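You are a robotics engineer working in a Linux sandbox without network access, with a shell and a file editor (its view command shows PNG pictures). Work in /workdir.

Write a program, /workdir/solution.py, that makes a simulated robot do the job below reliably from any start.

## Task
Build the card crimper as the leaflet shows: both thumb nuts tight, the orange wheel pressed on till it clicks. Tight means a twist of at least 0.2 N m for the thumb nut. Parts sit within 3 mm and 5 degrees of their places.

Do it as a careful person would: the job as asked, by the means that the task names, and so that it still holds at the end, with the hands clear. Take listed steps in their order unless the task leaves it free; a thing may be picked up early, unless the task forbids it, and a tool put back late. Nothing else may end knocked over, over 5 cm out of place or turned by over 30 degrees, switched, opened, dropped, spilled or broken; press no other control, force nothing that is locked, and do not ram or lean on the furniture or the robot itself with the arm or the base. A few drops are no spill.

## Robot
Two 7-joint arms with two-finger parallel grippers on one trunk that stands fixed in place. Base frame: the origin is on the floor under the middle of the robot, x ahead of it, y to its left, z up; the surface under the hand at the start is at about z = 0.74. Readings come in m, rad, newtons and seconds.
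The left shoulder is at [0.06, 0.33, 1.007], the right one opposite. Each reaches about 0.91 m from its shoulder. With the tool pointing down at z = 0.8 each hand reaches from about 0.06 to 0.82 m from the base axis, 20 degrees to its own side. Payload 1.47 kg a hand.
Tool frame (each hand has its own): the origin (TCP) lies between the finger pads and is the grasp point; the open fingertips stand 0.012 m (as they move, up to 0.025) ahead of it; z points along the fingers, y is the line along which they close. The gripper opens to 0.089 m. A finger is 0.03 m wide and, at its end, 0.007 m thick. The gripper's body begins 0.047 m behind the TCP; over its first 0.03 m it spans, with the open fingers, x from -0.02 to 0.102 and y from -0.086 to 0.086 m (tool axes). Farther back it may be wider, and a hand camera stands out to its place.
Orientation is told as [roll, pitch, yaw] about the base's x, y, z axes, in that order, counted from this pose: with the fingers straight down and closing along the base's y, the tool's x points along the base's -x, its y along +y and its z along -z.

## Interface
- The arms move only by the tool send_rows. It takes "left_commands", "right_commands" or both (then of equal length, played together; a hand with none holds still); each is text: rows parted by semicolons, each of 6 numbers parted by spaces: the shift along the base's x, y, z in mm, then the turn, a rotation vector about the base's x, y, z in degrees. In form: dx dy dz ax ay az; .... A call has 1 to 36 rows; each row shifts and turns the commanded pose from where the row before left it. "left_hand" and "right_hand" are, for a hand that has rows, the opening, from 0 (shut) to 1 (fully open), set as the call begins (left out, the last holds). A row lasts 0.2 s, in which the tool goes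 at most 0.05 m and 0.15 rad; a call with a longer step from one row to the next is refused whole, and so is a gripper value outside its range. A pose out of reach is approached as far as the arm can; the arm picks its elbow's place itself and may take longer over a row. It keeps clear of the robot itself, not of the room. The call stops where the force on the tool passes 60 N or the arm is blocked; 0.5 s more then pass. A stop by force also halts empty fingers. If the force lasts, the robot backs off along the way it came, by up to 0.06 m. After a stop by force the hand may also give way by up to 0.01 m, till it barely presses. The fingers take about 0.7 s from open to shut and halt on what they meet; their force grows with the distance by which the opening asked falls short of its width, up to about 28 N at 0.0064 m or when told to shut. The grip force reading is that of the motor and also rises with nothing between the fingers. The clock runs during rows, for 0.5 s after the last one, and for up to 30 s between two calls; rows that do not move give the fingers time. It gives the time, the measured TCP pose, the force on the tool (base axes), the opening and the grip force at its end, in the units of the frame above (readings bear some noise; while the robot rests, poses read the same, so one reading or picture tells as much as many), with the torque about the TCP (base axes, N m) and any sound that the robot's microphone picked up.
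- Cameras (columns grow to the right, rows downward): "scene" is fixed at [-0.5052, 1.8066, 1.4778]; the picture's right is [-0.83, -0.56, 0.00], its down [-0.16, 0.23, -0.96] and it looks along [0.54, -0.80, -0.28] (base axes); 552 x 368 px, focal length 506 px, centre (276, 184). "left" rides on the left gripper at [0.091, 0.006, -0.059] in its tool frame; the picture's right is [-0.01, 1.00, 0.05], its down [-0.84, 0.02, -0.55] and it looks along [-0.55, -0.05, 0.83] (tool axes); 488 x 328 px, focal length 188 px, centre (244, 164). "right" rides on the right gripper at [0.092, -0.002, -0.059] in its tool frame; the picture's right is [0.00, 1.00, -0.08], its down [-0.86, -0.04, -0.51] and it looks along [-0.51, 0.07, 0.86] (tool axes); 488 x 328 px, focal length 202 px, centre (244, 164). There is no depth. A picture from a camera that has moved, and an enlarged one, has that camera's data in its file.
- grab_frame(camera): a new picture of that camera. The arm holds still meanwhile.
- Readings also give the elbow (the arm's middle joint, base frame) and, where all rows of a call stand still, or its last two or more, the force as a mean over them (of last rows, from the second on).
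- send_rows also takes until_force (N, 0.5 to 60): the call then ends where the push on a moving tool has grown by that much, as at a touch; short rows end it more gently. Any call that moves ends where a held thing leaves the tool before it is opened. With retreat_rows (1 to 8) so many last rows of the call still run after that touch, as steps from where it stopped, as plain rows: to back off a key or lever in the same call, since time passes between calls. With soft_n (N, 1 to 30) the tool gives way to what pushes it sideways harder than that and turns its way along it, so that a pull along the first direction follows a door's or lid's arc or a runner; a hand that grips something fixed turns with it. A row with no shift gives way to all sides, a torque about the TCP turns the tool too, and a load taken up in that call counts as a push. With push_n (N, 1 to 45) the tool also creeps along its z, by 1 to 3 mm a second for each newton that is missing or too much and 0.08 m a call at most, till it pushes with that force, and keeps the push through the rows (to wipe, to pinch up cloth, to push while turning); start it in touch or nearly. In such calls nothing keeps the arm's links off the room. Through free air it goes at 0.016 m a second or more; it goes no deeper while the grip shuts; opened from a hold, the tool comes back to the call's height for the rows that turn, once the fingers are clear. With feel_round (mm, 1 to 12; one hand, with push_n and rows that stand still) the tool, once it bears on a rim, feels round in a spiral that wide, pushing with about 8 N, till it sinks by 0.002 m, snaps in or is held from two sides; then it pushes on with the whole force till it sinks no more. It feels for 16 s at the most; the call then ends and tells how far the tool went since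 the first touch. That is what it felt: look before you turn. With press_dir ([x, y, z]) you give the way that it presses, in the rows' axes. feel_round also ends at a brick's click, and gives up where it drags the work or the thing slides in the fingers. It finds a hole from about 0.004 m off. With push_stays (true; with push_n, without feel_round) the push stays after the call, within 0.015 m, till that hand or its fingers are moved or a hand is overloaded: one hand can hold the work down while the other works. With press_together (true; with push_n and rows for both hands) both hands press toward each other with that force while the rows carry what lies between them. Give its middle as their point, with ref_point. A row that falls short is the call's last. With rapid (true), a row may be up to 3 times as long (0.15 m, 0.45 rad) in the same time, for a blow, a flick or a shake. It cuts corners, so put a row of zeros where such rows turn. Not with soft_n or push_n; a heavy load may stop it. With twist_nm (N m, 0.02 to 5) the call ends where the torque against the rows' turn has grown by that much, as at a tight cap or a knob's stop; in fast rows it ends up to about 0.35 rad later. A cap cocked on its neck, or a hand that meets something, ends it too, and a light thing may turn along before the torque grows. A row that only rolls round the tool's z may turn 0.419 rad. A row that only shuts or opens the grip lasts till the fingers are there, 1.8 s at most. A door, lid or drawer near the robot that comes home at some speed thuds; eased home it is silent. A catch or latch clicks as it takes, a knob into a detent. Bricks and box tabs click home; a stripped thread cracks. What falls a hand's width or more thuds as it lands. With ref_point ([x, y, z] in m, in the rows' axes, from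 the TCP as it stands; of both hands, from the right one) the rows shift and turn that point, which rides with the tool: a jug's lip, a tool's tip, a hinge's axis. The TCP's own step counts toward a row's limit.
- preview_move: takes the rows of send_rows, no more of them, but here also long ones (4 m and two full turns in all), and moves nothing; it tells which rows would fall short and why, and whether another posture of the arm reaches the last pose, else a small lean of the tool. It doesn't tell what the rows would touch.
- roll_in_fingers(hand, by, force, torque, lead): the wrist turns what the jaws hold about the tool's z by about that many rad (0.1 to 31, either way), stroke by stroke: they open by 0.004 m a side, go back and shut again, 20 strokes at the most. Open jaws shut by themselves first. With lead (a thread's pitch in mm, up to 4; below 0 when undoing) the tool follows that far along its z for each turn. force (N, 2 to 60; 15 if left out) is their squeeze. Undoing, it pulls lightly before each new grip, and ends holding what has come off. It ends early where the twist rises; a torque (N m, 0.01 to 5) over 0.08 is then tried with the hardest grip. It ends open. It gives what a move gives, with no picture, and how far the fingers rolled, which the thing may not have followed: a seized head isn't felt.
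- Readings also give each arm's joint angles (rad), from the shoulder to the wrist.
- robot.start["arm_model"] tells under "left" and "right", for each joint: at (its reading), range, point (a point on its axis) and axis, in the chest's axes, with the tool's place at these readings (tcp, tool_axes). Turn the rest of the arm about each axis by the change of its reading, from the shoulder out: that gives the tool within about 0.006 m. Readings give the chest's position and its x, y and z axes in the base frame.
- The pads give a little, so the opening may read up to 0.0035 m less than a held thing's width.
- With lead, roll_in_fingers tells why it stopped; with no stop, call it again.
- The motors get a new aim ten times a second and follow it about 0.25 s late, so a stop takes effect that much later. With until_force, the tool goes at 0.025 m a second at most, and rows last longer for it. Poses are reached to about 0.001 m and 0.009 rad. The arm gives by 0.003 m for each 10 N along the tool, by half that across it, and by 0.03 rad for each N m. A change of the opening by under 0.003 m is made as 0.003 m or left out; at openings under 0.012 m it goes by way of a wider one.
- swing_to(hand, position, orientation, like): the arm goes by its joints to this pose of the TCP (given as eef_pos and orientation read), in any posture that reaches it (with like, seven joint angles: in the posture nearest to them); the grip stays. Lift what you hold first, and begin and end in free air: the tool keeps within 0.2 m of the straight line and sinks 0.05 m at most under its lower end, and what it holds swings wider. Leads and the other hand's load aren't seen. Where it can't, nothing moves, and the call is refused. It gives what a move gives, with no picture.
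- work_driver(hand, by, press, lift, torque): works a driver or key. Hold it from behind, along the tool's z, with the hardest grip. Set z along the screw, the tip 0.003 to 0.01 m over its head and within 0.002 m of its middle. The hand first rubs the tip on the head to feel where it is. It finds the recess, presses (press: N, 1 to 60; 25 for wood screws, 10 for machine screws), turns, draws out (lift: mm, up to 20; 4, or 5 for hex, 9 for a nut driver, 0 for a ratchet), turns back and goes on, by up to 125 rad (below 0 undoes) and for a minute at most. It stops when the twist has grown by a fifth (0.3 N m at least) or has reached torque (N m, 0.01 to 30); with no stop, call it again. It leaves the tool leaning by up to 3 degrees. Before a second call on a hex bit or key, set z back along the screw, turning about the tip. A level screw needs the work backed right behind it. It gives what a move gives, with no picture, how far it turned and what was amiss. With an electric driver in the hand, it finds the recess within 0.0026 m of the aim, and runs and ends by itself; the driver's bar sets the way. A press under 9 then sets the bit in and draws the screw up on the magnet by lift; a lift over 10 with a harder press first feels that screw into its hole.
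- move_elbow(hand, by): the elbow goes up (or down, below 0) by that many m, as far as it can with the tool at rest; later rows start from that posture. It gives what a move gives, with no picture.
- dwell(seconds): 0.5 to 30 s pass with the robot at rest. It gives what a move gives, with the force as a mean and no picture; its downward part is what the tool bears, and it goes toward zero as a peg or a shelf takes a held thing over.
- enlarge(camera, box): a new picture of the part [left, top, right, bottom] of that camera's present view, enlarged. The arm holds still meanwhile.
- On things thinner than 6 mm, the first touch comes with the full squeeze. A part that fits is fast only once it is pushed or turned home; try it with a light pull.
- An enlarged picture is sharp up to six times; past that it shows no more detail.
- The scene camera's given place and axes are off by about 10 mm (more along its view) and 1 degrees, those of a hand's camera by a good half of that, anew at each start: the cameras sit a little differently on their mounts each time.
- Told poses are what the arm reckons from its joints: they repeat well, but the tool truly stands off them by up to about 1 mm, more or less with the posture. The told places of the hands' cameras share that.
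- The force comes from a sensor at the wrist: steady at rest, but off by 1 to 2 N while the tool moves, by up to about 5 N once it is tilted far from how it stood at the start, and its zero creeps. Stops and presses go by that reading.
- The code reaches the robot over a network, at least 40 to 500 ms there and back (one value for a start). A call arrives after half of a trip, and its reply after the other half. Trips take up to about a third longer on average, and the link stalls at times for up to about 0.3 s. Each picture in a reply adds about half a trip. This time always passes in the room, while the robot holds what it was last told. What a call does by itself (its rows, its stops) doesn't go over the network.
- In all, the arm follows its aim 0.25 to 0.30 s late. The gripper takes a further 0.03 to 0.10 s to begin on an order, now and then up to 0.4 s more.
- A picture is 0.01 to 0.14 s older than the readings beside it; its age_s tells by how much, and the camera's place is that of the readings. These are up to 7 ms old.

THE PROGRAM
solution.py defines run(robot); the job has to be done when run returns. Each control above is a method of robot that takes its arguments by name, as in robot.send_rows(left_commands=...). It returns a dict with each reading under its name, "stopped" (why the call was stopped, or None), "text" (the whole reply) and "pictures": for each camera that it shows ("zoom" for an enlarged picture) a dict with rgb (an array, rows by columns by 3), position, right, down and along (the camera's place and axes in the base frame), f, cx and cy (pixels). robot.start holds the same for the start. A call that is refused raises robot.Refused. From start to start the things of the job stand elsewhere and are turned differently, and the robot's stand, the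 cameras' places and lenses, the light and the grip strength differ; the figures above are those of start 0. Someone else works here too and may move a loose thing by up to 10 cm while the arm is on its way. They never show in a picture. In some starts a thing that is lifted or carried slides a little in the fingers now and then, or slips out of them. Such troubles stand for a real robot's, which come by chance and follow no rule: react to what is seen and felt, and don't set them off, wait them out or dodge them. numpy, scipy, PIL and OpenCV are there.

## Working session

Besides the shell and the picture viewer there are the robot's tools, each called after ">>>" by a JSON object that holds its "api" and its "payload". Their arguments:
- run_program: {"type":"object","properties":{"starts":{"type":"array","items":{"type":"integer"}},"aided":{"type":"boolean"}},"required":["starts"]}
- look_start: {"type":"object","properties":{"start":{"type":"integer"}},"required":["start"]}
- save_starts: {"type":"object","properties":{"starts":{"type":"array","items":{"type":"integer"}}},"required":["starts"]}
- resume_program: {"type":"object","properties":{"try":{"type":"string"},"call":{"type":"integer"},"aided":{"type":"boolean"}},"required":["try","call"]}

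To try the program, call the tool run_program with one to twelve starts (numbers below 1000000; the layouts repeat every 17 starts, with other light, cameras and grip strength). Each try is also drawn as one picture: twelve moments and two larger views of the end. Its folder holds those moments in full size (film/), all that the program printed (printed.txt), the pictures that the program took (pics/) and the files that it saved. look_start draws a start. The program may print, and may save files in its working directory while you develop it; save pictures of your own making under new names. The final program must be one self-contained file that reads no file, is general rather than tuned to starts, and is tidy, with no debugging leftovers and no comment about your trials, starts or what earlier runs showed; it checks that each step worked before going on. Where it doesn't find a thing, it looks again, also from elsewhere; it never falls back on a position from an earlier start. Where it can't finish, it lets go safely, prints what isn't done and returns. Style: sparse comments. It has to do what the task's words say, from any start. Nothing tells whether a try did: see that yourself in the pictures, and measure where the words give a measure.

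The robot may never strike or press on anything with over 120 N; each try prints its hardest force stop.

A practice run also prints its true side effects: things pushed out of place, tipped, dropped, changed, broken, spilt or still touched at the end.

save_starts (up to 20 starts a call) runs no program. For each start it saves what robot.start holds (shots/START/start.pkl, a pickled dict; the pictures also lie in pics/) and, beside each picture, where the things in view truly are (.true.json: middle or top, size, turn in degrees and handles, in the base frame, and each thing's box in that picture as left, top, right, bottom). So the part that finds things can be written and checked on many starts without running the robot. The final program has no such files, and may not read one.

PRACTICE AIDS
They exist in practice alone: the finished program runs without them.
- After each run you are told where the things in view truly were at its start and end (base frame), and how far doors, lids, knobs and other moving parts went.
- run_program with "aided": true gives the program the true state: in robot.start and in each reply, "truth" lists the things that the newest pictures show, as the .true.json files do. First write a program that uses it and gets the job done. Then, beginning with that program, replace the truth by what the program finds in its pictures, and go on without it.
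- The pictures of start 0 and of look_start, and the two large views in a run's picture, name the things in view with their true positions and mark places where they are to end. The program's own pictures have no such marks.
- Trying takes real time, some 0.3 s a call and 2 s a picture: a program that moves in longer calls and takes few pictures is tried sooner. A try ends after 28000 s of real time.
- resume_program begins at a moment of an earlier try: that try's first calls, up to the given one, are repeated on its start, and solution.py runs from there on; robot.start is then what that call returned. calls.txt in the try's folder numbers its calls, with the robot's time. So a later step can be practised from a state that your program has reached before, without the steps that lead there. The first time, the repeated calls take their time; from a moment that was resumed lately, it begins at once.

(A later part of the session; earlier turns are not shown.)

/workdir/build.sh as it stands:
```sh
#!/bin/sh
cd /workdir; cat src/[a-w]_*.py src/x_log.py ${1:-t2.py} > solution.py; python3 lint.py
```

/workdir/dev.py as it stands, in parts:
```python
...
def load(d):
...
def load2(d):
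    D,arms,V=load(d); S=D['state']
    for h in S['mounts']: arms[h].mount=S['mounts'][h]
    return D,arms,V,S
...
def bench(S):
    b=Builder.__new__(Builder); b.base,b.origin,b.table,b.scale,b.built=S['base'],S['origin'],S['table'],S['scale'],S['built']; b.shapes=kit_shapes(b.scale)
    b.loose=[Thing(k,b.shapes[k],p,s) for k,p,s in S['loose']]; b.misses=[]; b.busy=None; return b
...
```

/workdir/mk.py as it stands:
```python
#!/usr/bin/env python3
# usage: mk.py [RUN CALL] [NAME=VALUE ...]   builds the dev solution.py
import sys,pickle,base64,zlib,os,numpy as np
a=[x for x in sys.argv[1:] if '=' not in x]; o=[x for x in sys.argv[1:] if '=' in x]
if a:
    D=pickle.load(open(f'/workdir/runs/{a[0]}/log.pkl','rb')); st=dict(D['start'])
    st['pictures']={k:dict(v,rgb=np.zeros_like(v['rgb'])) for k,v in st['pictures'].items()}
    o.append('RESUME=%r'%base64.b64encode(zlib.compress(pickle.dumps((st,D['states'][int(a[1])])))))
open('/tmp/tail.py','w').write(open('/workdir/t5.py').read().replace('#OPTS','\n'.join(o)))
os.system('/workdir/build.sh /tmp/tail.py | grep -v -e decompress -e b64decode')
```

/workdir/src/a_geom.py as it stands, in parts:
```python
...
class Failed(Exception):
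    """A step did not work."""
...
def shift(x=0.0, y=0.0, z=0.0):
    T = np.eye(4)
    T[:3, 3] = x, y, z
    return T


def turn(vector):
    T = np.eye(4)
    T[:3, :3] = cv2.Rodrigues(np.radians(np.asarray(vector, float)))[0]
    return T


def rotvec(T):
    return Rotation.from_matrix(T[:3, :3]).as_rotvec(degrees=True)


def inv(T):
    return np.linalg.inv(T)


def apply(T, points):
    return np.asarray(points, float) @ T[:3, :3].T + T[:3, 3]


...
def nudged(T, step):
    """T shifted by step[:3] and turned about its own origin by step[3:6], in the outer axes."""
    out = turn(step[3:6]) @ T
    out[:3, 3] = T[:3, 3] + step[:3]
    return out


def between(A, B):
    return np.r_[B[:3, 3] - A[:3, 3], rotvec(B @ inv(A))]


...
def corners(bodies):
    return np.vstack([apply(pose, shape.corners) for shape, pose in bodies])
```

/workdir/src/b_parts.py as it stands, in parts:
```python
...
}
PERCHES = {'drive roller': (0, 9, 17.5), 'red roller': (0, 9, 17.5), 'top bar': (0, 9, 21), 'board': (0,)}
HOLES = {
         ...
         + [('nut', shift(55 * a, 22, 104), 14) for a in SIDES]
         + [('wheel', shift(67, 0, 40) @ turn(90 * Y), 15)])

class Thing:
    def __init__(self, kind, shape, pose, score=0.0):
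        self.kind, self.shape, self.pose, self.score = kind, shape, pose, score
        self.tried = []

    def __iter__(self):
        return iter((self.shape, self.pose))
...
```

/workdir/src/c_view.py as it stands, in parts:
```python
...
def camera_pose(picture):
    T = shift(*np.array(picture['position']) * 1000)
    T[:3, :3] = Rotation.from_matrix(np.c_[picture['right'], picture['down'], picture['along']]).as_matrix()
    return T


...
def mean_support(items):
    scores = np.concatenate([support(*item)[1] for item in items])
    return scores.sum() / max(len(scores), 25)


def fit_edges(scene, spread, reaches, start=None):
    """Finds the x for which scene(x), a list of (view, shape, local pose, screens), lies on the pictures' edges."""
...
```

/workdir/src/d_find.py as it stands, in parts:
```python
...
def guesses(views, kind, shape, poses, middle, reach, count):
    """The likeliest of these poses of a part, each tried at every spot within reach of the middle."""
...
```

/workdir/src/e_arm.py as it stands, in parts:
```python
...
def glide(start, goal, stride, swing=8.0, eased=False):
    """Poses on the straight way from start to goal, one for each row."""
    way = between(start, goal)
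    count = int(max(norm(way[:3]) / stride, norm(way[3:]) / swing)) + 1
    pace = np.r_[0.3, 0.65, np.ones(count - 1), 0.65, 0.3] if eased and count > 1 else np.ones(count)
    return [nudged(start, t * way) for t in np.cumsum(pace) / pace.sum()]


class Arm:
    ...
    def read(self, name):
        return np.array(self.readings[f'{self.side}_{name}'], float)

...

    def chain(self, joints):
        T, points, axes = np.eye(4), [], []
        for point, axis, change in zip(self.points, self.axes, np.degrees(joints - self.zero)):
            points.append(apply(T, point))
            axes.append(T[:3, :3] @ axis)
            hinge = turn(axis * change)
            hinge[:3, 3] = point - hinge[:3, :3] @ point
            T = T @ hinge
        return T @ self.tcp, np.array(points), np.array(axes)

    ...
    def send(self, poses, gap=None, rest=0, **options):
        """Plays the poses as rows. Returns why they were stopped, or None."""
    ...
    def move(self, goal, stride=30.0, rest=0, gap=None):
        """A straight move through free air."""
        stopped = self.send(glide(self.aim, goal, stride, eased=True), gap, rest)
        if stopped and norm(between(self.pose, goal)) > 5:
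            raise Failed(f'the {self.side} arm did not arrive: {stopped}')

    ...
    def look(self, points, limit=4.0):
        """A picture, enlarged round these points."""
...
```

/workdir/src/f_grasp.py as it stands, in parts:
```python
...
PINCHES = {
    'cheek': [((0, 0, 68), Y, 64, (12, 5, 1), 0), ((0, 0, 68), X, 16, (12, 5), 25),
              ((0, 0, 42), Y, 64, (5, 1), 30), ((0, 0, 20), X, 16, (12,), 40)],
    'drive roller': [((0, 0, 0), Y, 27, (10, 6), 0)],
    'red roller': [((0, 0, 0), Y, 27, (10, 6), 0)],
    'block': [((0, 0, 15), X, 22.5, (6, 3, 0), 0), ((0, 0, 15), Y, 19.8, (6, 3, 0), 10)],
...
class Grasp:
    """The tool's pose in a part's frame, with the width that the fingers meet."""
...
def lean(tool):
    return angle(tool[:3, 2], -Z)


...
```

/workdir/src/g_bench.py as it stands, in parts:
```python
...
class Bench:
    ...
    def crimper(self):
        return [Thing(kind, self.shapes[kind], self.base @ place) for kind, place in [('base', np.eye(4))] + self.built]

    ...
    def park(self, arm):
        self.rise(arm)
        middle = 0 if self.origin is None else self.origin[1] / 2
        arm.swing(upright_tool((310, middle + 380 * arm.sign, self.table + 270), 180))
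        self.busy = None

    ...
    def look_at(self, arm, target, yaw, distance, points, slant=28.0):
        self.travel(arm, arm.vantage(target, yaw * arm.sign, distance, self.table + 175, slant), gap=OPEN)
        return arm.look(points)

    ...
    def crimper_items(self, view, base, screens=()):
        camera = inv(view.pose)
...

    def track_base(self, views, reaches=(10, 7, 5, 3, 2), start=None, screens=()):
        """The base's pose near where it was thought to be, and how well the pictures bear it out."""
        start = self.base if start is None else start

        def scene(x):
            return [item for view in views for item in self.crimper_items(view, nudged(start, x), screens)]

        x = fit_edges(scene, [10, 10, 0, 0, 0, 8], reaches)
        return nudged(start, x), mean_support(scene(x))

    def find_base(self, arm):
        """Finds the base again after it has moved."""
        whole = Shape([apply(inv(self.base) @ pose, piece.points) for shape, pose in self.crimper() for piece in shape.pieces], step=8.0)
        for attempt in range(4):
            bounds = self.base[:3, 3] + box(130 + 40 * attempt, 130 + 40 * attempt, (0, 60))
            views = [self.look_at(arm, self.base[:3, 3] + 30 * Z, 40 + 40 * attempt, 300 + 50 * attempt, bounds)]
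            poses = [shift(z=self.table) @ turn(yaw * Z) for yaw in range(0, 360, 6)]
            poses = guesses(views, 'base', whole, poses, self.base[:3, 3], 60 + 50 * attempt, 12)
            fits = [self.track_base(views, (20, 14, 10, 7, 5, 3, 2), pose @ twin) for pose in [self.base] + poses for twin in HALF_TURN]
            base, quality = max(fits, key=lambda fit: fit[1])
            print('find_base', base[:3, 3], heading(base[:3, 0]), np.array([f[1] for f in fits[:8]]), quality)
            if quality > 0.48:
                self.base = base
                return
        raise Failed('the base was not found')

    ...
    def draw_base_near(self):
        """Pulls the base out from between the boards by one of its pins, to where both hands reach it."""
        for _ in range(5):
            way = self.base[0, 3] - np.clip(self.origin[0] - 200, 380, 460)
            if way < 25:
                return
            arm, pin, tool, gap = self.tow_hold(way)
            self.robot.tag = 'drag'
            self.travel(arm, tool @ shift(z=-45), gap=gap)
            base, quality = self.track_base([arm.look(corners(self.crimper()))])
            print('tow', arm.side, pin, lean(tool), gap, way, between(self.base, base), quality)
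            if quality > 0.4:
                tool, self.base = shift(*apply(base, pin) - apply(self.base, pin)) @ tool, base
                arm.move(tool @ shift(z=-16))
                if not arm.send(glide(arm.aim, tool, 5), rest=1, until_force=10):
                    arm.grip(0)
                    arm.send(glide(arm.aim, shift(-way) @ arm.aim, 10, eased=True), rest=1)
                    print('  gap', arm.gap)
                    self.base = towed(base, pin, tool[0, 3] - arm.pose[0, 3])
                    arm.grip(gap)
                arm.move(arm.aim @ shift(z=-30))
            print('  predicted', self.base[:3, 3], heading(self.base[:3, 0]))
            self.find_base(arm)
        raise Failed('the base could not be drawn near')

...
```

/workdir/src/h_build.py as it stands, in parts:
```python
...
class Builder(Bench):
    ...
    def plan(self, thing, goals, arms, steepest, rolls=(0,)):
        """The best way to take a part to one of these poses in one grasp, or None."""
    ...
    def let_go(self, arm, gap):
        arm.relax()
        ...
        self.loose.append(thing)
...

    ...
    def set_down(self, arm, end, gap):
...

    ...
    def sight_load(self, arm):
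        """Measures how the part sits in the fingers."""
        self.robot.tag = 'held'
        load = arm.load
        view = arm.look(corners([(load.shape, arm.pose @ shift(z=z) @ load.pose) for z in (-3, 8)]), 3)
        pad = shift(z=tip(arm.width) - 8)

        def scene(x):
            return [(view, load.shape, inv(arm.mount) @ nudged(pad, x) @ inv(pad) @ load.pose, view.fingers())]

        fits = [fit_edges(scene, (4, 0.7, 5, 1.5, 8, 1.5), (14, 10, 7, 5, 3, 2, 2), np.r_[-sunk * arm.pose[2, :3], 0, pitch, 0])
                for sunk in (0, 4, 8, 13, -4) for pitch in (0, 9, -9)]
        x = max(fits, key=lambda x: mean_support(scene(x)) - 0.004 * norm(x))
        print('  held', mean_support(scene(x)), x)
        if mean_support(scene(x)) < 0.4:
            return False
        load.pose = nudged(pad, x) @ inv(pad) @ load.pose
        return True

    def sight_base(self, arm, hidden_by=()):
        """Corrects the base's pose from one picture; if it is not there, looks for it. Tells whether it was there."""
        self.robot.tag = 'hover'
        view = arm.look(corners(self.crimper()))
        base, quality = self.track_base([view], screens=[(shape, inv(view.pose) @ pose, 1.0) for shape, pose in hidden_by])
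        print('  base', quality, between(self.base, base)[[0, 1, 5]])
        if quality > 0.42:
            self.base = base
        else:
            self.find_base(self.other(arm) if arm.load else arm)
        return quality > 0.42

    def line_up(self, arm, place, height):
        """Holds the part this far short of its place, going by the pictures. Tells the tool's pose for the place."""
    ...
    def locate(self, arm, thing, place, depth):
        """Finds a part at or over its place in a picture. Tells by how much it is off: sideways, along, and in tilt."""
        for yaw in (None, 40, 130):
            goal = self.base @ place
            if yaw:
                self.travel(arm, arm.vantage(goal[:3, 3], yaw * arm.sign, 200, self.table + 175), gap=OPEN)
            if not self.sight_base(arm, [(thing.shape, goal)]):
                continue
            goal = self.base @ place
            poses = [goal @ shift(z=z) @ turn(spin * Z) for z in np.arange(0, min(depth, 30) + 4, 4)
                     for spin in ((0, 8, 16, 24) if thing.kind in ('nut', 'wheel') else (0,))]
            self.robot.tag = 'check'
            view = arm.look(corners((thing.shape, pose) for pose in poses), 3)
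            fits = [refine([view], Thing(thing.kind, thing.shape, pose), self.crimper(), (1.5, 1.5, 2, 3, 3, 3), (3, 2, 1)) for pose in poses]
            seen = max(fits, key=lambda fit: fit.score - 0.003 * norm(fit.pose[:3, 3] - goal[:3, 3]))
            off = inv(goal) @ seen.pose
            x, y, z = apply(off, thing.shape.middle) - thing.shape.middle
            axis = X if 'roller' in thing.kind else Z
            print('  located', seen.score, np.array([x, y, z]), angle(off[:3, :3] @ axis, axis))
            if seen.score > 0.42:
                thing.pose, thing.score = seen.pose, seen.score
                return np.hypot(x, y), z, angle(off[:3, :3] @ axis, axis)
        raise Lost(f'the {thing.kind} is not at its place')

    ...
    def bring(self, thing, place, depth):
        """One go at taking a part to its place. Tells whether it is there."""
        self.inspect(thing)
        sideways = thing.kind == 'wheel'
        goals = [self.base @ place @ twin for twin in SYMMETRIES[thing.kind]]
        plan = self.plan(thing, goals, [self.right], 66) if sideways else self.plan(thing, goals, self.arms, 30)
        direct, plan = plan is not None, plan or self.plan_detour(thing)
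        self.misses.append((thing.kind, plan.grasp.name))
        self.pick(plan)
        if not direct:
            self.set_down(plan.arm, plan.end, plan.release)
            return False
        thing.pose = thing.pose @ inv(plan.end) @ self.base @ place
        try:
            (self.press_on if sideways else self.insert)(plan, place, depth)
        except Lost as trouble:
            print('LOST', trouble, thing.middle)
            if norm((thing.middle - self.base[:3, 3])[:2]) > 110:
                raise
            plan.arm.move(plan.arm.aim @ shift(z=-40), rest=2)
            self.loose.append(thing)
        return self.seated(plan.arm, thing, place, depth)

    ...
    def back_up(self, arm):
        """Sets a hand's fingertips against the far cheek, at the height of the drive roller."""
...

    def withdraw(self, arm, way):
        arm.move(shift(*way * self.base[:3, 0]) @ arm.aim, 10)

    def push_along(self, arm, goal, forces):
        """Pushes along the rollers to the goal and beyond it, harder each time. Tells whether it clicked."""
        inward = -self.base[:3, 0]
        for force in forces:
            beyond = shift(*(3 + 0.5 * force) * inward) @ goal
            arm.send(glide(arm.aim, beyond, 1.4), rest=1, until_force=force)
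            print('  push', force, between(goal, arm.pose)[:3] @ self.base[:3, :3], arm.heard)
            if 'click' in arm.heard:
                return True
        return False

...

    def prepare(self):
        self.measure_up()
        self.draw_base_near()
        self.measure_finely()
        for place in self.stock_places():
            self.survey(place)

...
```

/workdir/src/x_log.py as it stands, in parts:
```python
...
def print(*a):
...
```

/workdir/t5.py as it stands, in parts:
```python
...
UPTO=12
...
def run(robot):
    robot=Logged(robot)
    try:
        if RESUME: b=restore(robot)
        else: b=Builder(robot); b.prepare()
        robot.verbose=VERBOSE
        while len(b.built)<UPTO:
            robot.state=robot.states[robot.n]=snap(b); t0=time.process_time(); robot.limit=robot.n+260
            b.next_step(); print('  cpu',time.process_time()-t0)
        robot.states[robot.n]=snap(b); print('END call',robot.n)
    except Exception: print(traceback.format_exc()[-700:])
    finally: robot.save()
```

```bash
cd /workdir && python3 - <<'E'
import re
def sub(f,a,b,n=1):
    s=open(f).read(); assert s.count(a)>=1,(f,a); open(f,'w').write(s.replace(a,b) if n==0 else s.replace(a,b,n))
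H='src/h_build.py';G='src/g_bench.py'
s=open(H).read()
i=s.index('    def push_along'); j=s.index('    def prepare')
s=s[:i]+'''    def press_home(self, arm, goal):
        """Presses along the rollers, harder and harder, and lets up again. Tells whether it clicked."""
        outward = self.base[:3, 0]
        for beyond in range(6, 40, 3):
            if arm.heard_click() or arm.read('contact_force') @ outward > 50:
                break
            arm.send(glide(arm.aim, shift(*-beyond * outward) @ goal, 1.5))
        arm.send(glide(arm.aim, shift(*-2 * outward) @ goal, 4))
        return arm.heard_click()

    def press_on(self, plan, place, depth):
        """Slides the wheel onto the stub and presses it, while the other hand backs the crimper."""
        arm, other = plan.arm, self.other(plan.arm)
        self.line_up(arm, place, depth + 14)
        self.together = True
        try:
            self.back_up(other)
            for _ in range(3):
                goal = self.line_up(arm, place, depth + 8)
                outward, arm.heard = self.base[:3, 0], ''
                arm.move(shift(*(depth + 4) * outward) @ goal, 5, rest=1)
                arm.send(glide(arm.aim, shift(*-3 * outward) @ goal, 1.4), rest=1, until_force=11)
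                print('  push', between(goal, arm.pose)[:3] @ self.base[:3, :3], arm.read('contact_force'), arm.heard)
                if arm.heard_click() or between(goal, arm.pose)[:3] @ outward < depth - 9:
                    self.clicked = self.press_home(arm, goal)
                    print('  pressed', self.clicked)
                    if self.clicked:
                        return self.let_go(arm, plan.release)
                arm.move(shift(*(depth + 8) * outward) @ goal, 4)
            raise Failed('the wheel does not go on')
        finally:
            other.move(shift(*-25 * self.base[:3, 0]) @ other.aim, 10)
            self.park(other)
            self.together, self.busy = False, arm

'''+s[j:]
i=s.index('    def withdraw'); j=s.index('    def press_home')
s=s[:i]+s[j:]
open(H,'w').write(s)
sub(H,'''        load.pose = nudged(pad, x) @ inv(pad) @ load.pose
        return True''','''        pose = nudged(pad, x) @ inv(pad) @ load.pose
        axis = AXES.get(load.kind, 0 * Z)
        load.pose = pose @ turn(-axis * (rotvec(inv(load.pose) @ pose) @ axis))
        return True''')
sub(H,"""            axis = X if 'roller' in thing.kind else Z
""","""            axis = AXES.get(thing.kind, Z)
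""")
sub('src/b_parts.py',"PERCHES =","AXES = {'drive roller': X, 'red roller': X, 'nut': Z, 'wheel': Z}\nPERCHES =")
sub('src/b_parts.py',"shift(67, 0, 40)","shift(66.5, 0, 40)")
sub('src/b_parts.py',"""
        self.tried = []
""","\n")
sub('src/e_arm.py',"""    def chain(""","""    def heard_click(self):
        return 'snap' in self.heard or 'click' in self.heard

    def chain(""")
sub(H,"""            self.set_down(plan.arm, plan.end, plan.release)
            return False""","""            self.set_down(plan.arm, plan.end, plan.release)
            self.misses.pop()
            return False""")
sub(G,"""        start = self.base if start is None else start

        def scene(x):
            return [item for view in views for item in self.crimper_items(view, nudged(start, x), screens)]

        x = fit_edges(scene, [10, 10, 0, 0, 0, 8], reaches)
        return nudged(start, x), mean_support(scene(x))""","""        start = self.base if start is None else start
        start = shift(z=self.table - start[2, 3]) @ start

        def scene(x):
            return self.crimper_items(view, nudged(start, x), screens)

        x = fit_edges(scene, [10, 10, 1.0 * (lean(view.tool) > 50), 0, 0, 8], reaches)
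        return nudged(start, x), mean_support(scene(x))""")
sub(G,"def track_base(self, views, ","def track_base(self, view, ")
sub(G,"views = [self.look_at(arm, self.base[:3, 3] + 30 * Z, 40 + 40 * attempt, 300 + 50 * attempt, bounds)]","view = self.look_at(arm, self.base[:3, 3] + 30 * Z, 40 + 40 * attempt, 300 + 50 * attempt, bounds)")
sub(G,"guesses(views, 'base', whole","guesses([view], 'base', whole")
sub(G,"self.track_base(views, (20","self.track_base(view, (20")
sub(G,"self.track_base([arm.look(corners(self.crimper()))])","self.track_base(arm.look(corners(self.crimper())))")
sub(H,"""        base, quality = self.track_base([view], screens=[(shape, inv(view.pose) @ pose, 1.0) for shape, pose in hidden_by])
""","""        screens = [(shape, inv(view.pose) @ pose, 1.0) for shape, pose in hidden_by]
        fits = [self.track_base(view, (*wide, 10, 7, 7, 5, 3, 2), screens=screens) for wide in ((), (24, 18, 14, 14))]
        base, quality = max(fits, key=lambda fit: fit[1])
""")
E
cat > /tmp/t.py <<'E'
exec(open('/workdir/dev.py').read())
D,arms,V,S=load2('023_start13')
b=bench(S)
for v in V:
    if v.tag=='hover':
        scr=[(b.shapes['wheel'],inv(v.arm.mount)@inv(Grasp(PINCHES['wheel'][0],b.scale,1,-28,0,6).tool),1.0)] if v.gap<50 else []
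        for wide in ((),(24,18,14,14)):
            t=time.time();base,q=b.track_base(v,(*wide,10,7,7,5,3,2),screens=scr)
            print(v.n,lean(v.tool),q,between(b.base,base),base[2,3]-b.table,time.time()-t)
        b.base=base
E
export OMP_NUM_THREADS=1 OPENBLAS_NUM_THREADS=1; python3 /tmp/t.py
```

```text
18 61.68204891640145 0.553610417698952 [-5.02 -5.6  -0.15  0.    0.    6.32] -0.1524404971102058 0.2514336109161377
18 61.68204891640145 0.765466772014761 [-5.61 -5.56 -1.18  0.    0.    6.87] -1.1847906213637316 0.42224812507629395
21 61.784374783828355 0.7490606440504793 [ 0.08 -0.06 -0.37  0.    0.    0.  ] -1.5499713940184847 0.26344752311706543
21 61.784374783828355 0.7488482208342455 [ 0.08 -0.07 -0.36  0.    0.    0.01] -1.5468917138106235 0.4247150421142578
27 61.82378118765564 0.7301021541511334 [-0.09 -0.01  0.22  0.    0.    0.01] -1.3314845707907352 0.26610469818115234
27 61.82378118765564 0.7305901271380685 [-0.09 -0.01  0.22  0.    0.    0.01] -1.3303821348453084 0.4258885383605957
39 61.556381501784536 0.7180213628727155 [ 1.92  1.43 -0.05  0.    0.    0.89] -1.3792093691516811 0.27814173698425293
39 61.556381501784536 0.7175949771146869 [ 1.91  1.43 -0.05  0.    0.    0.89] -1.3797324029794709 0.4583461284637451
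```

```bash
cd /workdir && ls runs/002_start1 runs/002_start1/pics runs/003_start11/pics runs/007_start11/pics runs/008_start14/pics | head -80; ls pics
```

```text
runs/002_start1:
pics

runs/002_start1/pics:
000_left.json
000_left.png
000_right.json
000_right.png
000_scene.json
000_scene.png

runs/003_start11/pics:
000_left.json
000_left.png
000_right.json
000_right.png
000_scene.json
000_scene.png
001_zoom.json
001_zoom.png
002_zoom.json
002_zoom.png
003_zoom.json
003_zoom.png

runs/007_start11/pics:
000_left.json
000_left.png
000_right.json
000_right.png
000_scene.json
000_scene.png
001_zoom.json
001_zoom.png
002_zoom.json
002_zoom.png
003_zoom.json
003_zoom.png
004_zoom.json
004_zoom.png
006_zoom.json
006_zoom.png
009_zoom.json
009_zoom.png
011_zoom.json
011_zoom.png
014_zoom.json
014_zoom.png
017_zoom.json
017_zoom.png
019_zoom.json
019_zoom.png
022_zoom.json
022_zoom.png
024_zoom.json
024_zoom.png
027_zoom.json
027_zoom.png
029_zoom.json
029_zoom.png
032_zoom.json
032_zoom.png
035_zoom.json
035_zoom.png
037_zoom.json
037_zoom.png
040_zoom.json
040_zoom.png
045_zoom.json
045_zoom.png
048_zoom.json
048_zoom.png
053_zoom.json
053_zoom.png
068_right.json
068_right.png

runs/008_start14/pics:
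000_left.json
000_left.png
```

```bash
cd /workdir && python3 - <<'E'
s=open('t5.py').read()
s=s.replace("""        else: b=Builder(robot); b.prepare()
""","""        else:
            b=Builder(robot); b.prepare()
            if LEAFLET:
                p=robot.start['pictures']['scene']; q=apply(inv(camera_pose(p)),b.origin+(370,0,110)); u,v=q[:2]/q[2]*p['f']+[p['cx'],p['cy']]
                robot.tag='leaflet'; robot.enlarge(camera='scene',box=[int(u-54),int(v-36),int(u+54),int(v+36)])
""").replace("UPTO=12","UPTO=12\nLEAFLET=False").replace("""print('END call',robot.n)
""","""print('END call',robot.n)
        if UPTO==12: b.park(b.busy); builtins.print('DONE',robot.n,robot.last['t'])
""").replace("""    except Exception: print(traceback.format_exc()[-700:])""","""    except Exception as e: print(traceback.format_exc()[-700:]); builtins.print('FAILED at',len(b.built),repr(e)[:100])""")
open('t5.py','w').write(s)
E
./mk.py LEAFLET=True
```

```text
(no output)
```

>>> {"api": "run_program", "payload": {"starts": [204,205,206,207,208,209,210,211,212,213,214,215]}}

```text
start 204: the program ran to its end; ended at 1242 s after 585 calls; force stops 0; side effects: the hand isn't clear of crimp table0; picture: runs/024_start204/film.png
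truly, at the start (base frame, m): crimper base middle [0.645, 0.112, 0.802], turned 105.0 degrees; slotted cheek middle [0.677, 0.424, 0.794], turned -118.0 degrees; bearing block middle [0.727, -0.254, 0.762], turned 95.0 degrees; feed table middle [0.673, 0.226, 0.763], turned -165.0 degrees; slotted cheek middle [0.692, 0.341, 0.794], turned 52.0 degrees; bearing block middle [0.595, -0.071, 0.762], turned 3.0 degrees; feed table middle [0.599, 0.379, 0.771], turned 100.0 degrees; long drive roller middle [0.755, -0.161, 0.771], turned 10.0 degrees; red roller middle [0.687, -0.165, 0.771], turned -170.0 degrees; top bar middle [0.536, 0.337, 0.766], turned 128.0 degrees; thumb nut middle [0.566, -0.112, 0.759], turned 96.0 degrees; thumb nut middle [0.579, -0.265, 0.759], turned 4.0 degrees; hand wheel middle [0.603, -0.199, 0.763], turned 60.0 degrees; peg board middle [0.612, 0.354, 0.751], turned -84.0 degrees
truly, at the end (base frame, m): crimper base middle [0.453, 0.12, 0.802], turned 116.0 degrees; slotted cheek middle [0.479, 0.068, 0.797], turned 117.0 degrees; bearing block middle [0.428, 0.172, 0.828], turned 117.0 degrees; feed table middle [0.399, 0.341, 0.757], turned -178.0 degrees; slotted cheek middle [0.428, 0.172, 0.797], turned -63.0 degrees; bearing block middle [0.479, 0.068, 0.828], turned -63.0 degrees; feed table middle [0.503, 0.144, 0.774], turned 116.0 degrees; long drive roller middle [0.45, 0.128, 0.782], turned -154.0 degrees; red roller middle [0.454, 0.12, 0.809], turned -154.0 degrees; top bar middle [0.536, 0.337, 0.766], turned 128.0 degrees; thumb nut middle [0.578, -0.265, 0.759], turned 4.0 degrees; hand wheel middle [0.603, -0.199, 0.763], turned 60.0 degrees; peg board middle [0.612, 0.354, 0.751], turned -84.0 degrees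; green tea towel middle [0.666, -0.406, 0.76], its own corners [[0.559, -0.46, 0.751], [0.626, -0.369, 0.741], [0.738, -0.374, 0.741], [0.737, -0.532, 0.741]], 31% lying open
FAILED at 7 RuntimeError('dev call limit')

start 205: the program ran to its end; ended at 1226 s after 544 calls; force stops 0; side effects: none; picture: runs/024_start205/film.png
truly, at the start (base frame, m): crimper base middle [0.658, 0.017, 0.803], turned -1.0 degrees; slotted cheek middle [0.733, 0.338, 0.794], turned 19.0 degrees; bearing block middle [0.611, -0.163, 0.753], turned 158.0 degrees; feed table middle [0.692, 0.163, 0.772], turned 39.0 degrees; slotted cheek middle [0.75, 0.266, 0.794], turned 103.0 degrees; bearing block middle [0.73, -0.382, 0.763], turned 128.0 degrees; feed table middle [0.635, 0.32, 0.772], turned 107.0 degrees; long drive roller middle [0.815, -0.252, 0.771], turned 18.0 degrees; red roller middle [0.748, -0.265, 0.771], turned -162.0 degrees; top bar middle [0.593, 0.224, 0.767], turned 151.0 degrees; thumb nut middle [0.86, -0.147, 0.75], turned -23.0 degrees; thumb nut middle [0.682, -0.23, 0.759], turned 151.0 degrees; hand wheel middle [0.659, -0.348, 0.763], turned 63.0 degrees; roller board middle [0.729, -0.271, 0.757], turned -72.0 degrees; peg board middle [0.676, 0.259, 0.752], turned -77.0 degrees
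truly, at the end (base frame, m): crimper base middle [0.465, -0.006, 0.803], turned -73.0 degrees; slotted cheek middle [0.449, 0.05, 0.798], turned -73.0 degrees; bearing block middle [0.449, 0.05, 0.829], turned 107.0 degrees; feed table middle [0.519, 0.011, 0.775], turned -73.0 degrees; slotted cheek middle [0.482, -0.061, 0.798], turned 106.0 degrees; bearing block middle [0.483, -0.061, 0.829], turned 106.0 degrees; feed table middle [0.412, -0.022, 0.775], turned 107.0 degrees; long drive roller middle [0.468, -0.013, 0.783], turned -163.0 degrees; red roller middle [0.466, -0.005, 0.81], turned -163.0 degrees; top bar middle [0.477, -0.002, 0.846], turned -73.0 degrees; thumb nut middle [0.504, -0.054, 0.859], turned -153.0 degrees; thumb nut middle [0.471, 0.056, 0.859], turned 8.0 degrees; hand wheel middle [0.49, -0.084, 0.783], turned -163.0 degrees
DONE 544 1226.0

start 206: the program ran to its end; ended at 815 s after 422 calls; force stops 1, the hardest at 92 N; side effects: crimp nut1 is still touched; crimp bridge is still touched; crimp right was pushed out of place; picture: runs/024_start206/film.png
truly, at the start (base frame, m): crimper base middle [0.563, -0.048, 0.805], turned -48.0 degrees; slotted cheek middle [0.694, 0.263, 0.796], turned 148.0 degrees; bearing block middle [0.518, -0.318, 0.764], turned 71.0 degrees; feed table middle [0.63, 0.135, 0.773], turned 137.0 degrees; slotted cheek middle [0.68, 0.177, 0.796], turned 77.0 degrees; bearing block middle [0.57, -0.22, 0.764], turned 114.0 degrees; feed table middle [0.578, 0.235, 0.773], turned 83.0 degrees; long drive roller middle [0.68, -0.306, 0.773], turned 14.0 degrees; red roller middle [0.61, -0.315, 0.773], turned -166.0 degrees; top bar middle [0.511, 0.225, 0.768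], turned 80.0 degrees; thumb nut middle [0.656, -0.187, 0.76], turned -91.0 degrees; thumb nut middle [0.496, -0.269, 0.76], turned -57.0 degrees; hand wheel middle [0.558, -0.421, 0.765], turned -71.0 degrees; peg board middle [0.609, 0.205, 0.753], turned -103.0 degrees; roller board middle [0.59, -0.32, 0.758], turned -76.0 degrees
truly, at the end (base frame, m): crimper base middle [0.382, -0.414, 0.805], turned -99.0 degrees; slotted cheek middle [0.374, -0.473, 0.799], turned 81.0 degrees; bearing block middle [0.392, -0.357, 0.831], turned 82.0 degrees; feed table middle [0.438, -0.423, 0.776], turned 81.0 degrees; slotted cheek middle [0.391, -0.356, 0.799], turned 82.0 degrees; feed table middle [0.326, -0.406, 0.776], turned 81.0 degrees; long drive roller middle [0.382, -0.423, 0.784], turned -9.0 degrees; red roller middle [0.383, -0.415, 0.812], turned -9.0 degrees; top bar middle [0.394, -0.416, 0.848], turned -99.0 degrees; thumb nut middle [0.651, -0.184, 0.754], turned -97.0 degrees; thumb nut middle [0.414, -0.36, 0.869], turned -83.0 degrees; hand wheel middle [0.614, -0.516, 0.765], turned -61.0 degrees; roller board middle [0.654, -0.457, 0.758], turned -41.0 degrees; green tea towel middle [0.58, -0.609, 0.76], its own corners [[0.446, -0.593, 0.753], [0.541, -0.555, 0.742], [0.674, -0.65, 0.742], [0.601, -0.72, 0.744]], 28% lying open; peg board middle [0.609, 0.205, 0.753], turned -103.0 degrees
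FAILED at 9 Failed('the right arm did not arrive: stopped in row 6 (right hand): the force on the tool passed it

start 207: the program ran to its end; ended at 1505 s after 649 calls; force stops 0; side effects: none; picture: runs/024_start207/film.png
truly, at the start (base frame, m): crimper base middle [0.599, -0.08, 0.798], turned -21.0 degrees; slotted cheek middle [0.682, 0.23, 0.79], turned 115.0 degrees; bearing block middle [0.511, -0.303, 0.759], turned -159.0 degrees; feed table middle [0.689, 0.071, 0.764], turned 99.0 degrees; slotted cheek middle [0.673, 0.169, 0.79], turned 144.0 degrees; bearing block middle [0.736, -0.437, 0.75], turned 102.0 degrees; feed table middle [0.587, 0.209, 0.767], turned -88.0 degrees; long drive roller middle [0.724, -0.298, 0.767], turned 26.0 degrees; red roller middle [0.661, -0.32, 0.767], turned -154.0 degrees; top bar middle [0.509, 0.222, 0.763], turned 75.0 degrees; thumb nut middle [0.593, -0.343, 0.756], turned 86.0 degrees; thumb nut middle [0.634, -0.223, 0.756], turned -91.0 degrees; hand wheel middle [0.634, -0.422, 0.76], turned -119.0 degrees; peg board middle [0.599, 0.187, 0.748], turned -103.0 degrees; roller board middle [0.644, -0.328, 0.754], turned -64.0 degrees
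truly, at the end (base frame, m): crimper base middle [0.402, -0.086, 0.798], turned -67.0 degrees; slotted cheek middle [0.424, -0.138, 0.793], turned 113.0 degrees; bearing block middle [0.38, -0.034, 0.822], turned -67.0 degrees; feed table middle [0.451, -0.065, 0.771], turned 113.0 degrees; slotted cheek middle [0.38, -0.035, 0.793], turned 113.0 degrees; bearing block middle [0.424, -0.137, 0.822], turned 113.0 degrees; feed table middle [0.352, -0.108, 0.771], turned -67.0 degrees; long drive roller middle [0.406, -0.094, 0.778], turned 23.0 degrees; red roller middle [0.402, -0.085, 0.805], turned -156.0 degrees; top bar middle [0.413, -0.082, 0.839], turned -67.0 degrees; thumb nut middle [0.4, -0.026, 0.852], turned -98.0 degrees; thumb nut middle [0.444, -0.129, 0.852], turned 72.0 degrees; hand wheel middle [0.633, -0.422, 0.76], turned -119.0 degrees; peg board middle [0.599, 0.187, 0.748], turned -103.0 degrees; roller board middle [0.643, -0.329, 0.754], turned -64.0 degrees
FAILED at 11 Failed('the crimper could not be turned')

start 208: the program ran to its end; ended at 1407 s after 573 calls; force stops 0; side effects: none; picture: runs/024_start208/film.png
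truly, at the start (base frame, m): crimper base middle [0.591, -0.012, 0.798], turned -96.0 degrees; slotted cheek middle [0.761, 0.319, 0.79], turned -95.0 degrees; bearing block middle [0.738, -0.184, 0.757], turned 87.0 degrees; feed table middle [0.68, 0.172, 0.766], turned 151.0 degrees; slotted cheek middle [0.757, 0.237, 0.79], turned -131.0 degrees; bearing block middle [0.667, -0.196, 0.757], turned -25.0 degrees; feed table middle [0.812, 0.374, 0.757], turned 168.0 degrees; long drive roller middle [0.784, -0.292, 0.766], turned 0.0 degrees; red roller middle [0.715, -0.283, 0.766], turned 180.0 degrees; top bar middle [0.581, 0.256, 0.762], turned -126.0 degrees; thumb nut middle [0.579, -0.177, 0.754], turned -62.0 degrees; thumb nut middle [0.639, -0.303, 0.754], turned -80.0 degrees; hand wheel middle [0.654, -0.374, 0.758], turned 17.0 degrees; peg board middle [0.68, 0.251, 0.747], turned -101.0 degrees; green tea towel middle [0.64, -0.528, 0.755], its own corners [[0.527, -0.571, 0.747], [0.603, -0.487, 0.736], [0.714, -0.503, 0.736], [0.698, -0.66, 0.737]], 31% lying open
truly, at the end (base frame, m): crimper base middle [0.399, -0.033, 0.798], turned -82.0 degrees; slotted cheek middle [0.407, -0.09, 0.793], turned 98.0 degrees; bearing block middle [0.407, -0.09, 0.824], turned 98.0 degrees; feed table middle [0.343, -0.04, 0.77], turned 98.0 degrees; slotted cheek middle [0.391, 0.026, 0.793], turned -82.0 degrees; bearing block middle [0.391, 0.026, 0.824], turned -82.0 degrees; feed table middle [0.455, -0.025, 0.77], turned -82.0 degrees; long drive roller middle [0.4, -0.04, 0.778], turned -172.0 degrees; red roller middle [0.399, -0.032, 0.805], turned -172.0 degrees; top bar middle [0.41, -0.031, 0.842], turned -81.0 degrees; thumb nut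 middle [0.414, 0.029, 0.855], turned -170.0 degrees; thumb nut middle [0.43, -0.087, 0.855], turned -158.0 degrees; hand wheel middle [0.41, -0.114, 0.778], turned 8.0 degrees; green tea towel middle [0.64, -0.528, 0.755], its own corners [[0.527, -0.571, 0.747], [0.603, -0.487, 0.736], [0.714, -0.503, 0.736], [0.698, -0.66, 0.737]], 31% lying open
DONE 573 1406.6

start 209: the program ran to its end; ended at 1289 s after 429 calls; force stops 0; side effects: none; picture: runs/024_start209/film.png
truly, at the start (base frame, m): crimper base middle [0.615, -0.014, 0.793], turned 100.0 degrees; slotted cheek middle [0.765, 0.295, 0.785], turned -21.0 degrees; bearing block middle [0.634, -0.188, 0.753], turned -8.0 degrees; feed table middle [0.81, 0.154, 0.762], turned -121.0 degrees; slotted cheek middle [0.763, 0.224, 0.785], turned 86.0 degrees; bearing block middle [0.686, -0.187, 0.753], turned 116.0 degrees; feed table middle [0.677, 0.301, 0.762], turned 87.0 degrees; long drive roller middle [0.762, -0.292, 0.762], turned -1.0 degrees; red roller middle [0.694, -0.282, 0.762], turned 179.0 degrees; top bar middle [0.605, 0.257, 0.758], turned -65.0 degrees; thumb nut middle [0.667, -0.373, 0.75], turned 162.0 degrees; thumb nut middle [0.613, -0.147, 0.74], turned 56.0 degrees; hand wheel middle [0.593, -0.364, 0.754], turned 179.0 degrees; roller board middle [0.674, -0.281, 0.748], turned -91.0 degrees; peg board middle [0.702, 0.248, 0.743], turned -91.0 degrees
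truly, at the end (base frame, m): crimper base middle [0.419, -0.004, 0.793], turned 112.0 degrees; slotted cheek middle [0.397, 0.049, 0.788], turned -68.0 degrees; bearing block middle [0.634, -0.188, 0.753], turned -8.0 degrees; feed table middle [0.81, 0.154, 0.762], turned -121.0 degrees; slotted cheek middle [0.441, -0.057, 0.788], turned 112.0 degrees; bearing block middle [0.686, -0.187, 0.753], turned 116.0 degrees; feed table middle [0.677, 0.301, 0.762], turned 87.0 degrees; long drive roller middle [0.762, -0.292, 0.762], turned -1.0 degrees; red roller middle [0.694, -0.282, 0.762], turned 179.0 degrees; top bar middle [0.605, 0.257, 0.758], turned -65.0 degrees; thumb nut middle [0.667, -0.373, 0.75], turned 162.0 degrees; thumb nut middle [0.613, -0.147, 0.74], turned 56.0 degrees; hand wheel middle [0.593, -0.364, 0.754], turned 179.0 degrees; crimper leaflet middle [0.956, 0.051, 0.864], turned -95.0 degrees; green tea towel middle [0.605, -0.518, 0.752], its own corners [[0.489, -0.551, 0.743], [0.573, -0.474, 0.732], [0.682, -0.5, 0.732], [0.651, -0.656, 0.733]], 31% lying open
FAILED at 2 RuntimeError('dev call limit')

start 210: the program ran to its end; ended at 1284 s after 545 calls; force stops 0; side effects: none; picture: runs/024_start210/film.png
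truly, at the start (base frame, m): crimper base middle [0.52, -0.042, 0.788], turned -87.0 degrees; slotted cheek middle [0.629, 0.319, 0.781], turned 129.0 degrees; bearing block middle [0.549, -0.183, 0.743], turned 20.0 degrees; feed table middle [0.633, 0.128, 0.756], turned 146.0 degrees; slotted cheek middle [0.632, 0.241, 0.781], turned -165.0 degrees; bearing block middle [0.501, -0.353, 0.743], turned 89.0 degrees; feed table middle [0.566, 0.284, 0.76], turned 105.0 degrees; long drive roller middle [0.727, -0.284, 0.759], turned 15.0 degrees; red roller middle [0.664, -0.293, 0.759], turned -165.0 degrees; top bar middle [0.472, 0.237, 0.755], turned 120.0 degrees; thumb nut middle [0.578, -0.232, 0.748], turned 105.0 degrees; thumb nut middle [0.525, -0.234, 0.748], turned -49.0 degrees; hand wheel middle [0.603, -0.371, 0.752], turned 19.0 degrees; peg board middle [0.566, 0.255, 0.741], turned -85.0 degrees
truly, at the end (base frame, m): crimper base middle [0.39, -0.022, 0.788], turned -77.0 degrees; slotted cheek middle [0.379, 0.03, 0.784], turned 103.0 degrees; bearing block middle [0.402, -0.075, 0.812], turned 103.0 degrees; feed table middle [0.44, -0.012, 0.763], turned 102.0 degrees; slotted cheek middle [0.402, -0.075, 0.784], turned 103.0 degrees; bearing block middle [0.379, 0.03, 0.812], turned 103.0 degrees; feed table middle [0.34, -0.034, 0.763], turned 103.0 degrees; long drive roller middle [0.393, -0.031, 0.77], turned 12.0 degrees; red roller middle [0.391, -0.023, 0.795], turned 13.0 degrees; top bar middle [0.401, -0.021, 0.828], turned -77.0 degrees; thumb nut middle [0.423, -0.07, 0.84], turned -156.0 degrees; thumb nut middle [0.4, 0.034, 0.84], turned 62.0 degrees; hand wheel middle [0.407, -0.097, 0.77], turned -168.0 degrees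; peg board middle [0.566, 0.255, 0.741], turned -85.0 degrees; green tea towel middle [0.606, -0.548, 0.751], its own corners [[0.496, -0.599, 0.742], [0.566, -0.51, 0.732], [0.678, -0.519, 0.732], [0.673, -0.677, 0.733]], 31% lying open; roller board middle [0.646, -0.298, 0.746], turned -75.0 degrees
DONE 545 1283.9

start 211: the program ran to its end; ended at 1194 s after 523 calls; force stops 0; side effects: none; picture: runs/024_start211/film.png
truly, at the start (base frame, m): crimper base middle [0.618, -0.045, 0.8], turned -100.0 degrees; slotted cheek middle [0.744, 0.281, 0.792], turned 179.0 degrees; bearing block middle [0.731, -0.225, 0.763], turned -46.0 degrees; feed table middle [0.674, 0.078, 0.763], turned 1.0 degrees; slotted cheek middle [0.751, 0.214, 0.792], turned -37.0 degrees; bearing block middle [0.53, -0.375, 0.753], turned -89.0 degrees; feed table middle [0.649, 0.28, 0.771], turned -78.0 degrees; long drive roller middle [0.747, -0.329, 0.771], turned 8.0 degrees; red roller middle [0.685, -0.33, 0.771], turned -172.0 degrees; top bar middle [0.602, 0.207, 0.767], turned 114.0 degrees; thumb nut middle [0.543, -0.229, 0.752], turned -85.0 degrees; thumb nut middle [0.68, -0.449, 0.752], turned 99.0 degrees; hand wheel middle [0.636, -0.406, 0.764], turned -137.0 degrees; roller board middle [0.667, -0.333, 0.758], turned -82.0 degrees
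truly, at the end (base frame, m): crimper base middle [0.423, -0.054, 0.8], turned -82.0 degrees; slotted cheek middle [0.415, -0.002, 0.795], turned -82.0 degrees; bearing block middle [0.415, -0.002, 0.823], turned -82.0 degrees; feed table middle [0.473, -0.047, 0.774], turned -82.0 degrees; slotted cheek middle [0.43, -0.106, 0.795], turned -82.0 degrees; bearing block middle [0.43, -0.106, 0.823], turned 98.0 degrees; feed table middle [0.373, -0.061, 0.774], turned -82.0 degrees; long drive roller middle [0.424, -0.062, 0.782], turned 8.0 degrees; red roller middle [0.423, -0.054, 0.806], turned 8.0 degrees; top bar middle [0.433, -0.053, 0.839], turned -82.0 degrees; thumb nut middle [0.436, 0.001, 0.85], turned 39.0 degrees; thumb nut middle [0.451, -0.103, 0.85], turned 156.0 degrees; hand wheel middle [0.433, -0.128, 0.782], turned 8.0 degrees
DONE 523 1193.6

start 212: the program ran to its end; ended at 1372 s after 595 calls; force stops 0; side effects: none; picture: runs/024_start212/film.png
truly, at the start (base frame, m): crimper base middle [0.691, -0.098, 0.795], turned -178.0 degrees; slotted cheek middle [0.722, 0.279, 0.787], turned -152.0 degrees; bearing block middle [0.683, -0.225, 0.746], turned 152.0 degrees; feed table middle [0.614, 0.145, 0.766], turned -142.0 degrees; slotted cheek middle [0.711, 0.199, 0.787], turned 118.0 degrees; bearing block middle [0.755, -0.471, 0.748], turned -23.0 degrees; feed table middle [0.609, 0.261, 0.766], turned -110.0 degrees; long drive roller middle [0.828, -0.321, 0.765], turned 20.0 degrees; red roller middle [0.765, -0.336, 0.765], turned -160.0 degrees; top bar middle [0.537, 0.239, 0.761], turned 71.0 degrees; thumb nut middle [0.634, -0.285, 0.754], turned -75.0 degrees; thumb nut middle [0.648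, -0.355, 0.754], turned -125.0 degrees; hand wheel middle [0.704, -0.421, 0.758], turned -106.0 degrees; peg board middle [0.643, 0.219, 0.747], turned -98.0 degrees
truly, at the end (base frame, m): crimper base middle [0.464, -0.082, 0.795], turned -82.0 degrees; slotted cheek middle [0.471, -0.136, 0.79], turned -81.0 degrees; bearing block middle [0.471, -0.136, 0.82], turned -81.0 degrees; feed table middle [0.516, -0.074, 0.769], turned -81.0 degrees; slotted cheek middle [0.455, -0.027, 0.79], turned -82.0 degrees; bearing block middle [0.456, -0.027, 0.82], turned 98.0 degrees; feed table middle [0.411, -0.089, 0.769], turned -82.0 degrees; long drive roller middle [0.464, -0.089, 0.776], turned -172.0 degrees; red roller middle [0.463, -0.082, 0.802], turned 8.0 degrees; top bar middle [0.475, -0.081, 0.836], turned -81.0 degrees; thumb nut middle [0.478, -0.024, 0.849], turned 65.0 degrees; thumb nut middle [0.494, -0.133, 0.849], turned 24.0 degrees; hand wheel middle [0.474, -0.159, 0.776], turned 8.0 degrees; peg board middle [0.643, 0.219, 0.747], turned -98.0 degrees
DONE 595 1371.5

start 213: the program ran to its end; ended at 1286 s after 531 calls; force stops 0; side effects: none; picture: runs/024_start213/film.png
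truly, at the start (base frame, m): crimper base middle [0.624, -0.108, 0.787], turned -101.0 degrees; slotted cheek middle [0.661, 0.225, 0.779], turned -117.0 degrees; bearing block middle [0.614, -0.393, 0.751], turned -86.0 degrees; feed table middle [0.656, 0.059, 0.755], turned 72.0 degrees; slotted cheek middle [0.664, 0.15, 0.779], turned 150.0 degrees; bearing block middle [0.787, -0.284, 0.742], turned 98.0 degrees; feed table middle [0.605, 0.173, 0.759], turned 113.0 degrees; long drive roller middle [0.732, -0.375, 0.758], turned 9.0 degrees; red roller middle [0.67, -0.377, 0.758], turned -171.0 degrees; top bar middle [0.517, 0.163, 0.755], turned 83.0 degrees; thumb nut middle [0.544, -0.251, 0.739], turned 167.0 degrees; thumb nut middle [0.583, -0.479, 0.748], turned 178.0 degrees; hand wheel middle [0.69, -0.236, 0.743], turned -38.0 degrees; peg board middle [0.605, 0.159, 0.741], turned -81.0 degrees; roller board middle [0.652, -0.38, 0.746], turned -81.0 degrees
truly, at the end (base frame, m): crimper base middle [0.43, -0.12, 0.787], turned -85.0 degrees; slotted cheek middle [0.426, -0.068, 0.782], turned 95.0 degrees; bearing block middle [0.426, -0.069, 0.81], turned -85.0 degrees; feed table middle [0.481, -0.117, 0.761], turned 95.0 degrees; slotted cheek middle [0.435, -0.172, 0.782], turned 95.0 degrees; bearing block middle [0.435, -0.172, 0.81], turned 95.0 degrees; feed table middle [0.38, -0.124, 0.761], turned 95.0 degrees; long drive roller middle [0.432, -0.127, 0.769], turned 5.0 degrees; red roller middle [0.431, -0.12, 0.793], turned 5.0 degrees; top bar middle [0.441, -0.12, 0.825], turned -85.0 degrees; thumb nut middle [0.447, -0.067, 0.837], turned 17.0 degrees; thumb nut middle [0.455, -0.17, 0.837], turned 46.0 degrees;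 hand wheel middle [0.437, -0.193, 0.769], turned 5.0 degrees; peg board middle [0.605, 0.159, 0.741], turned -81.0 degrees; roller board middle [0.652, -0.38, 0.746], turned -81.0 degrees
DONE 531 1285.6

start 214: the program ran to its end; ended at 1958 s after 849 calls; force stops 0; side effects: none; picture: runs/024_start214/film.png
truly, at the start (base frame, m): crimper base middle [0.628, 0.0, 0.801], turned -121.0 degrees; slotted cheek middle [0.771, 0.319, 0.794], turned 7.0 degrees; bearing block middle [0.627, -0.345, 0.765], turned 111.0 degrees; feed table middle [0.755, 0.123, 0.769], turned -24.0 degrees; slotted cheek middle [0.762, 0.227, 0.794], turned 45.0 degrees; bearing block middle [0.556, -0.149, 0.757], turned -60.0 degrees; feed table middle [0.704, 0.287, 0.773], turned 83.0 degrees; long drive roller middle [0.731, -0.309, 0.773], turned -2.0 degrees; red roller middle [0.671, -0.299, 0.773], turned -2.0 degrees; top bar middle [0.608, 0.259, 0.769], turned 95.0 degrees; thumb nut middle [0.759, -0.179, 0.754], turned 114.0 degrees; thumb nut middle [0.503, -0.297, 0.754], turned -170.0 degrees; hand wheel middle [0.506, -0.359, 0.758], turned -95.0 degrees; peg board middle [0.703, 0.251, 0.756], turned -89.0 degrees
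truly, at the end (base frame, m): crimper base middle [0.43, 0.002, 0.801], turned -84.0 degrees; slotted cheek middle [0.436, -0.049, 0.796], turned -85.0 degrees; bearing block middle [0.436, -0.049, 0.824], turned 95.0 degrees; feed table middle [0.48, 0.007, 0.776], turned -84.0 degrees; slotted cheek middle [0.425, 0.053, 0.796], turned 96.0 degrees; bearing block middle [0.425, 0.053, 0.824], turned -84.0 degrees; feed table middle [0.381, -0.003, 0.776], turned -84.0 degrees; long drive roller middle [0.431, -0.005, 0.783], turned 6.0 degrees; red roller middle [0.431, 0.002, 0.807], turned 6.0 degrees; top bar middle [0.441, 0.003, 0.839], turned -84.0 degrees; thumb nut middle [0.456, -0.047, 0.851], turned -111.0 degrees; thumb nut middle [0.446, 0.055, 0.851], turned 32.0 degrees; hand wheel middle [0.438, -0.07, 0.783], turned 6.0 degrees; green tea towel middle [0.573, -0.523, 0.766], its own corners [[0.457, -0.555, 0.757], [0.54, -0.479, 0.747], [0.649, -0.505, 0.747], [0.618, -0.66, 0.747]], 31% lying open; roller board middle [0.651, -0.298, 0.761], turned -92.0 degrees
DONE 849 1957.5

start 215: the program ran to its end; ended at 1443 s after 625 calls; force stops 0; side effects: none; picture: runs/024_start215/film.png
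truly, at the start (base frame, m): crimper base middle [0.558, 0.002, 0.807], turned 32.0 degrees; slotted cheek middle [0.677, 0.358, 0.798], turned -5.0 degrees; bearing block middle [0.518, -0.256, 0.766], turned 61.0 degrees; feed table middle [0.695, 0.205, 0.775], turned 32.0 degrees; slotted cheek middle [0.676, 0.278, 0.798], turned 127.0 degrees; bearing block middle [0.487, -0.232, 0.766], turned 92.0 degrees; feed table middle [0.582, 0.335, 0.775], turned 76.0 degrees; long drive roller middle [0.681, -0.247, 0.774], turned 15.0 degrees; red roller middle [0.612, -0.257, 0.774], turned 15.0 degrees; top bar middle [0.494, 0.287, 0.77], turned -49.0 degrees; thumb nut middle [0.564, -0.364, 0.762], turned 29.0 degrees; thumb nut middle [0.699, -0.168, 0.762], turned 92.0 degrees; hand wheel middle [0.491, -0.358, 0.766], turned 31.0 degrees; roller board middle [0.592, -0.262, 0.76], turned -75.0 degrees; peg board middle [0.6, 0.28, 0.755], turned -83.0 degrees
truly, at the end (base frame, m): crimper base middle [0.39, 0.019, 0.807], turned -79.0 degrees; slotted cheek middle [0.401, -0.039, 0.801], turned -79.0 degrees; bearing block middle [0.401, -0.039, 0.833], turned -79.0 degrees; feed table middle [0.446, 0.031, 0.778], turned 101.0 degrees; slotted cheek middle [0.378, 0.077, 0.801], turned -79.0 degrees; bearing block middle [0.378, 0.078, 0.833], turned -79.0 degrees; feed table middle [0.334, 0.007, 0.778], turned 102.0 degrees; long drive roller middle [0.391, 0.012, 0.786], turned 12.0 degrees; red roller middle [0.389, 0.02, 0.814], turned 12.0 degrees; top bar middle [0.401, 0.021, 0.851], turned -79.0 degrees; thumb nut middle [0.402, 0.082, 0.864], turned 34.0 degrees; thumb nut middle [0.425, -0.034, 0.864], turned 92.0 degrees; hand wheel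 middle [0.406, -0.063, 0.786], turned -168.0 degrees; green tea towel middle [0.572, -0.518, 0.763], its own corners [[0.46, -0.563, 0.754], [0.535, -0.478, 0.744], [0.646, -0.493, 0.744], [0.631, -0.65, 0.745]], 31% lying open; peg board middle [0.6, 0.28, 0.755], turned -83.0 degrees; roller board middle [0.591, -0.262, 0.76], turned -75.0 degrees
DONE 625 1443.1
```

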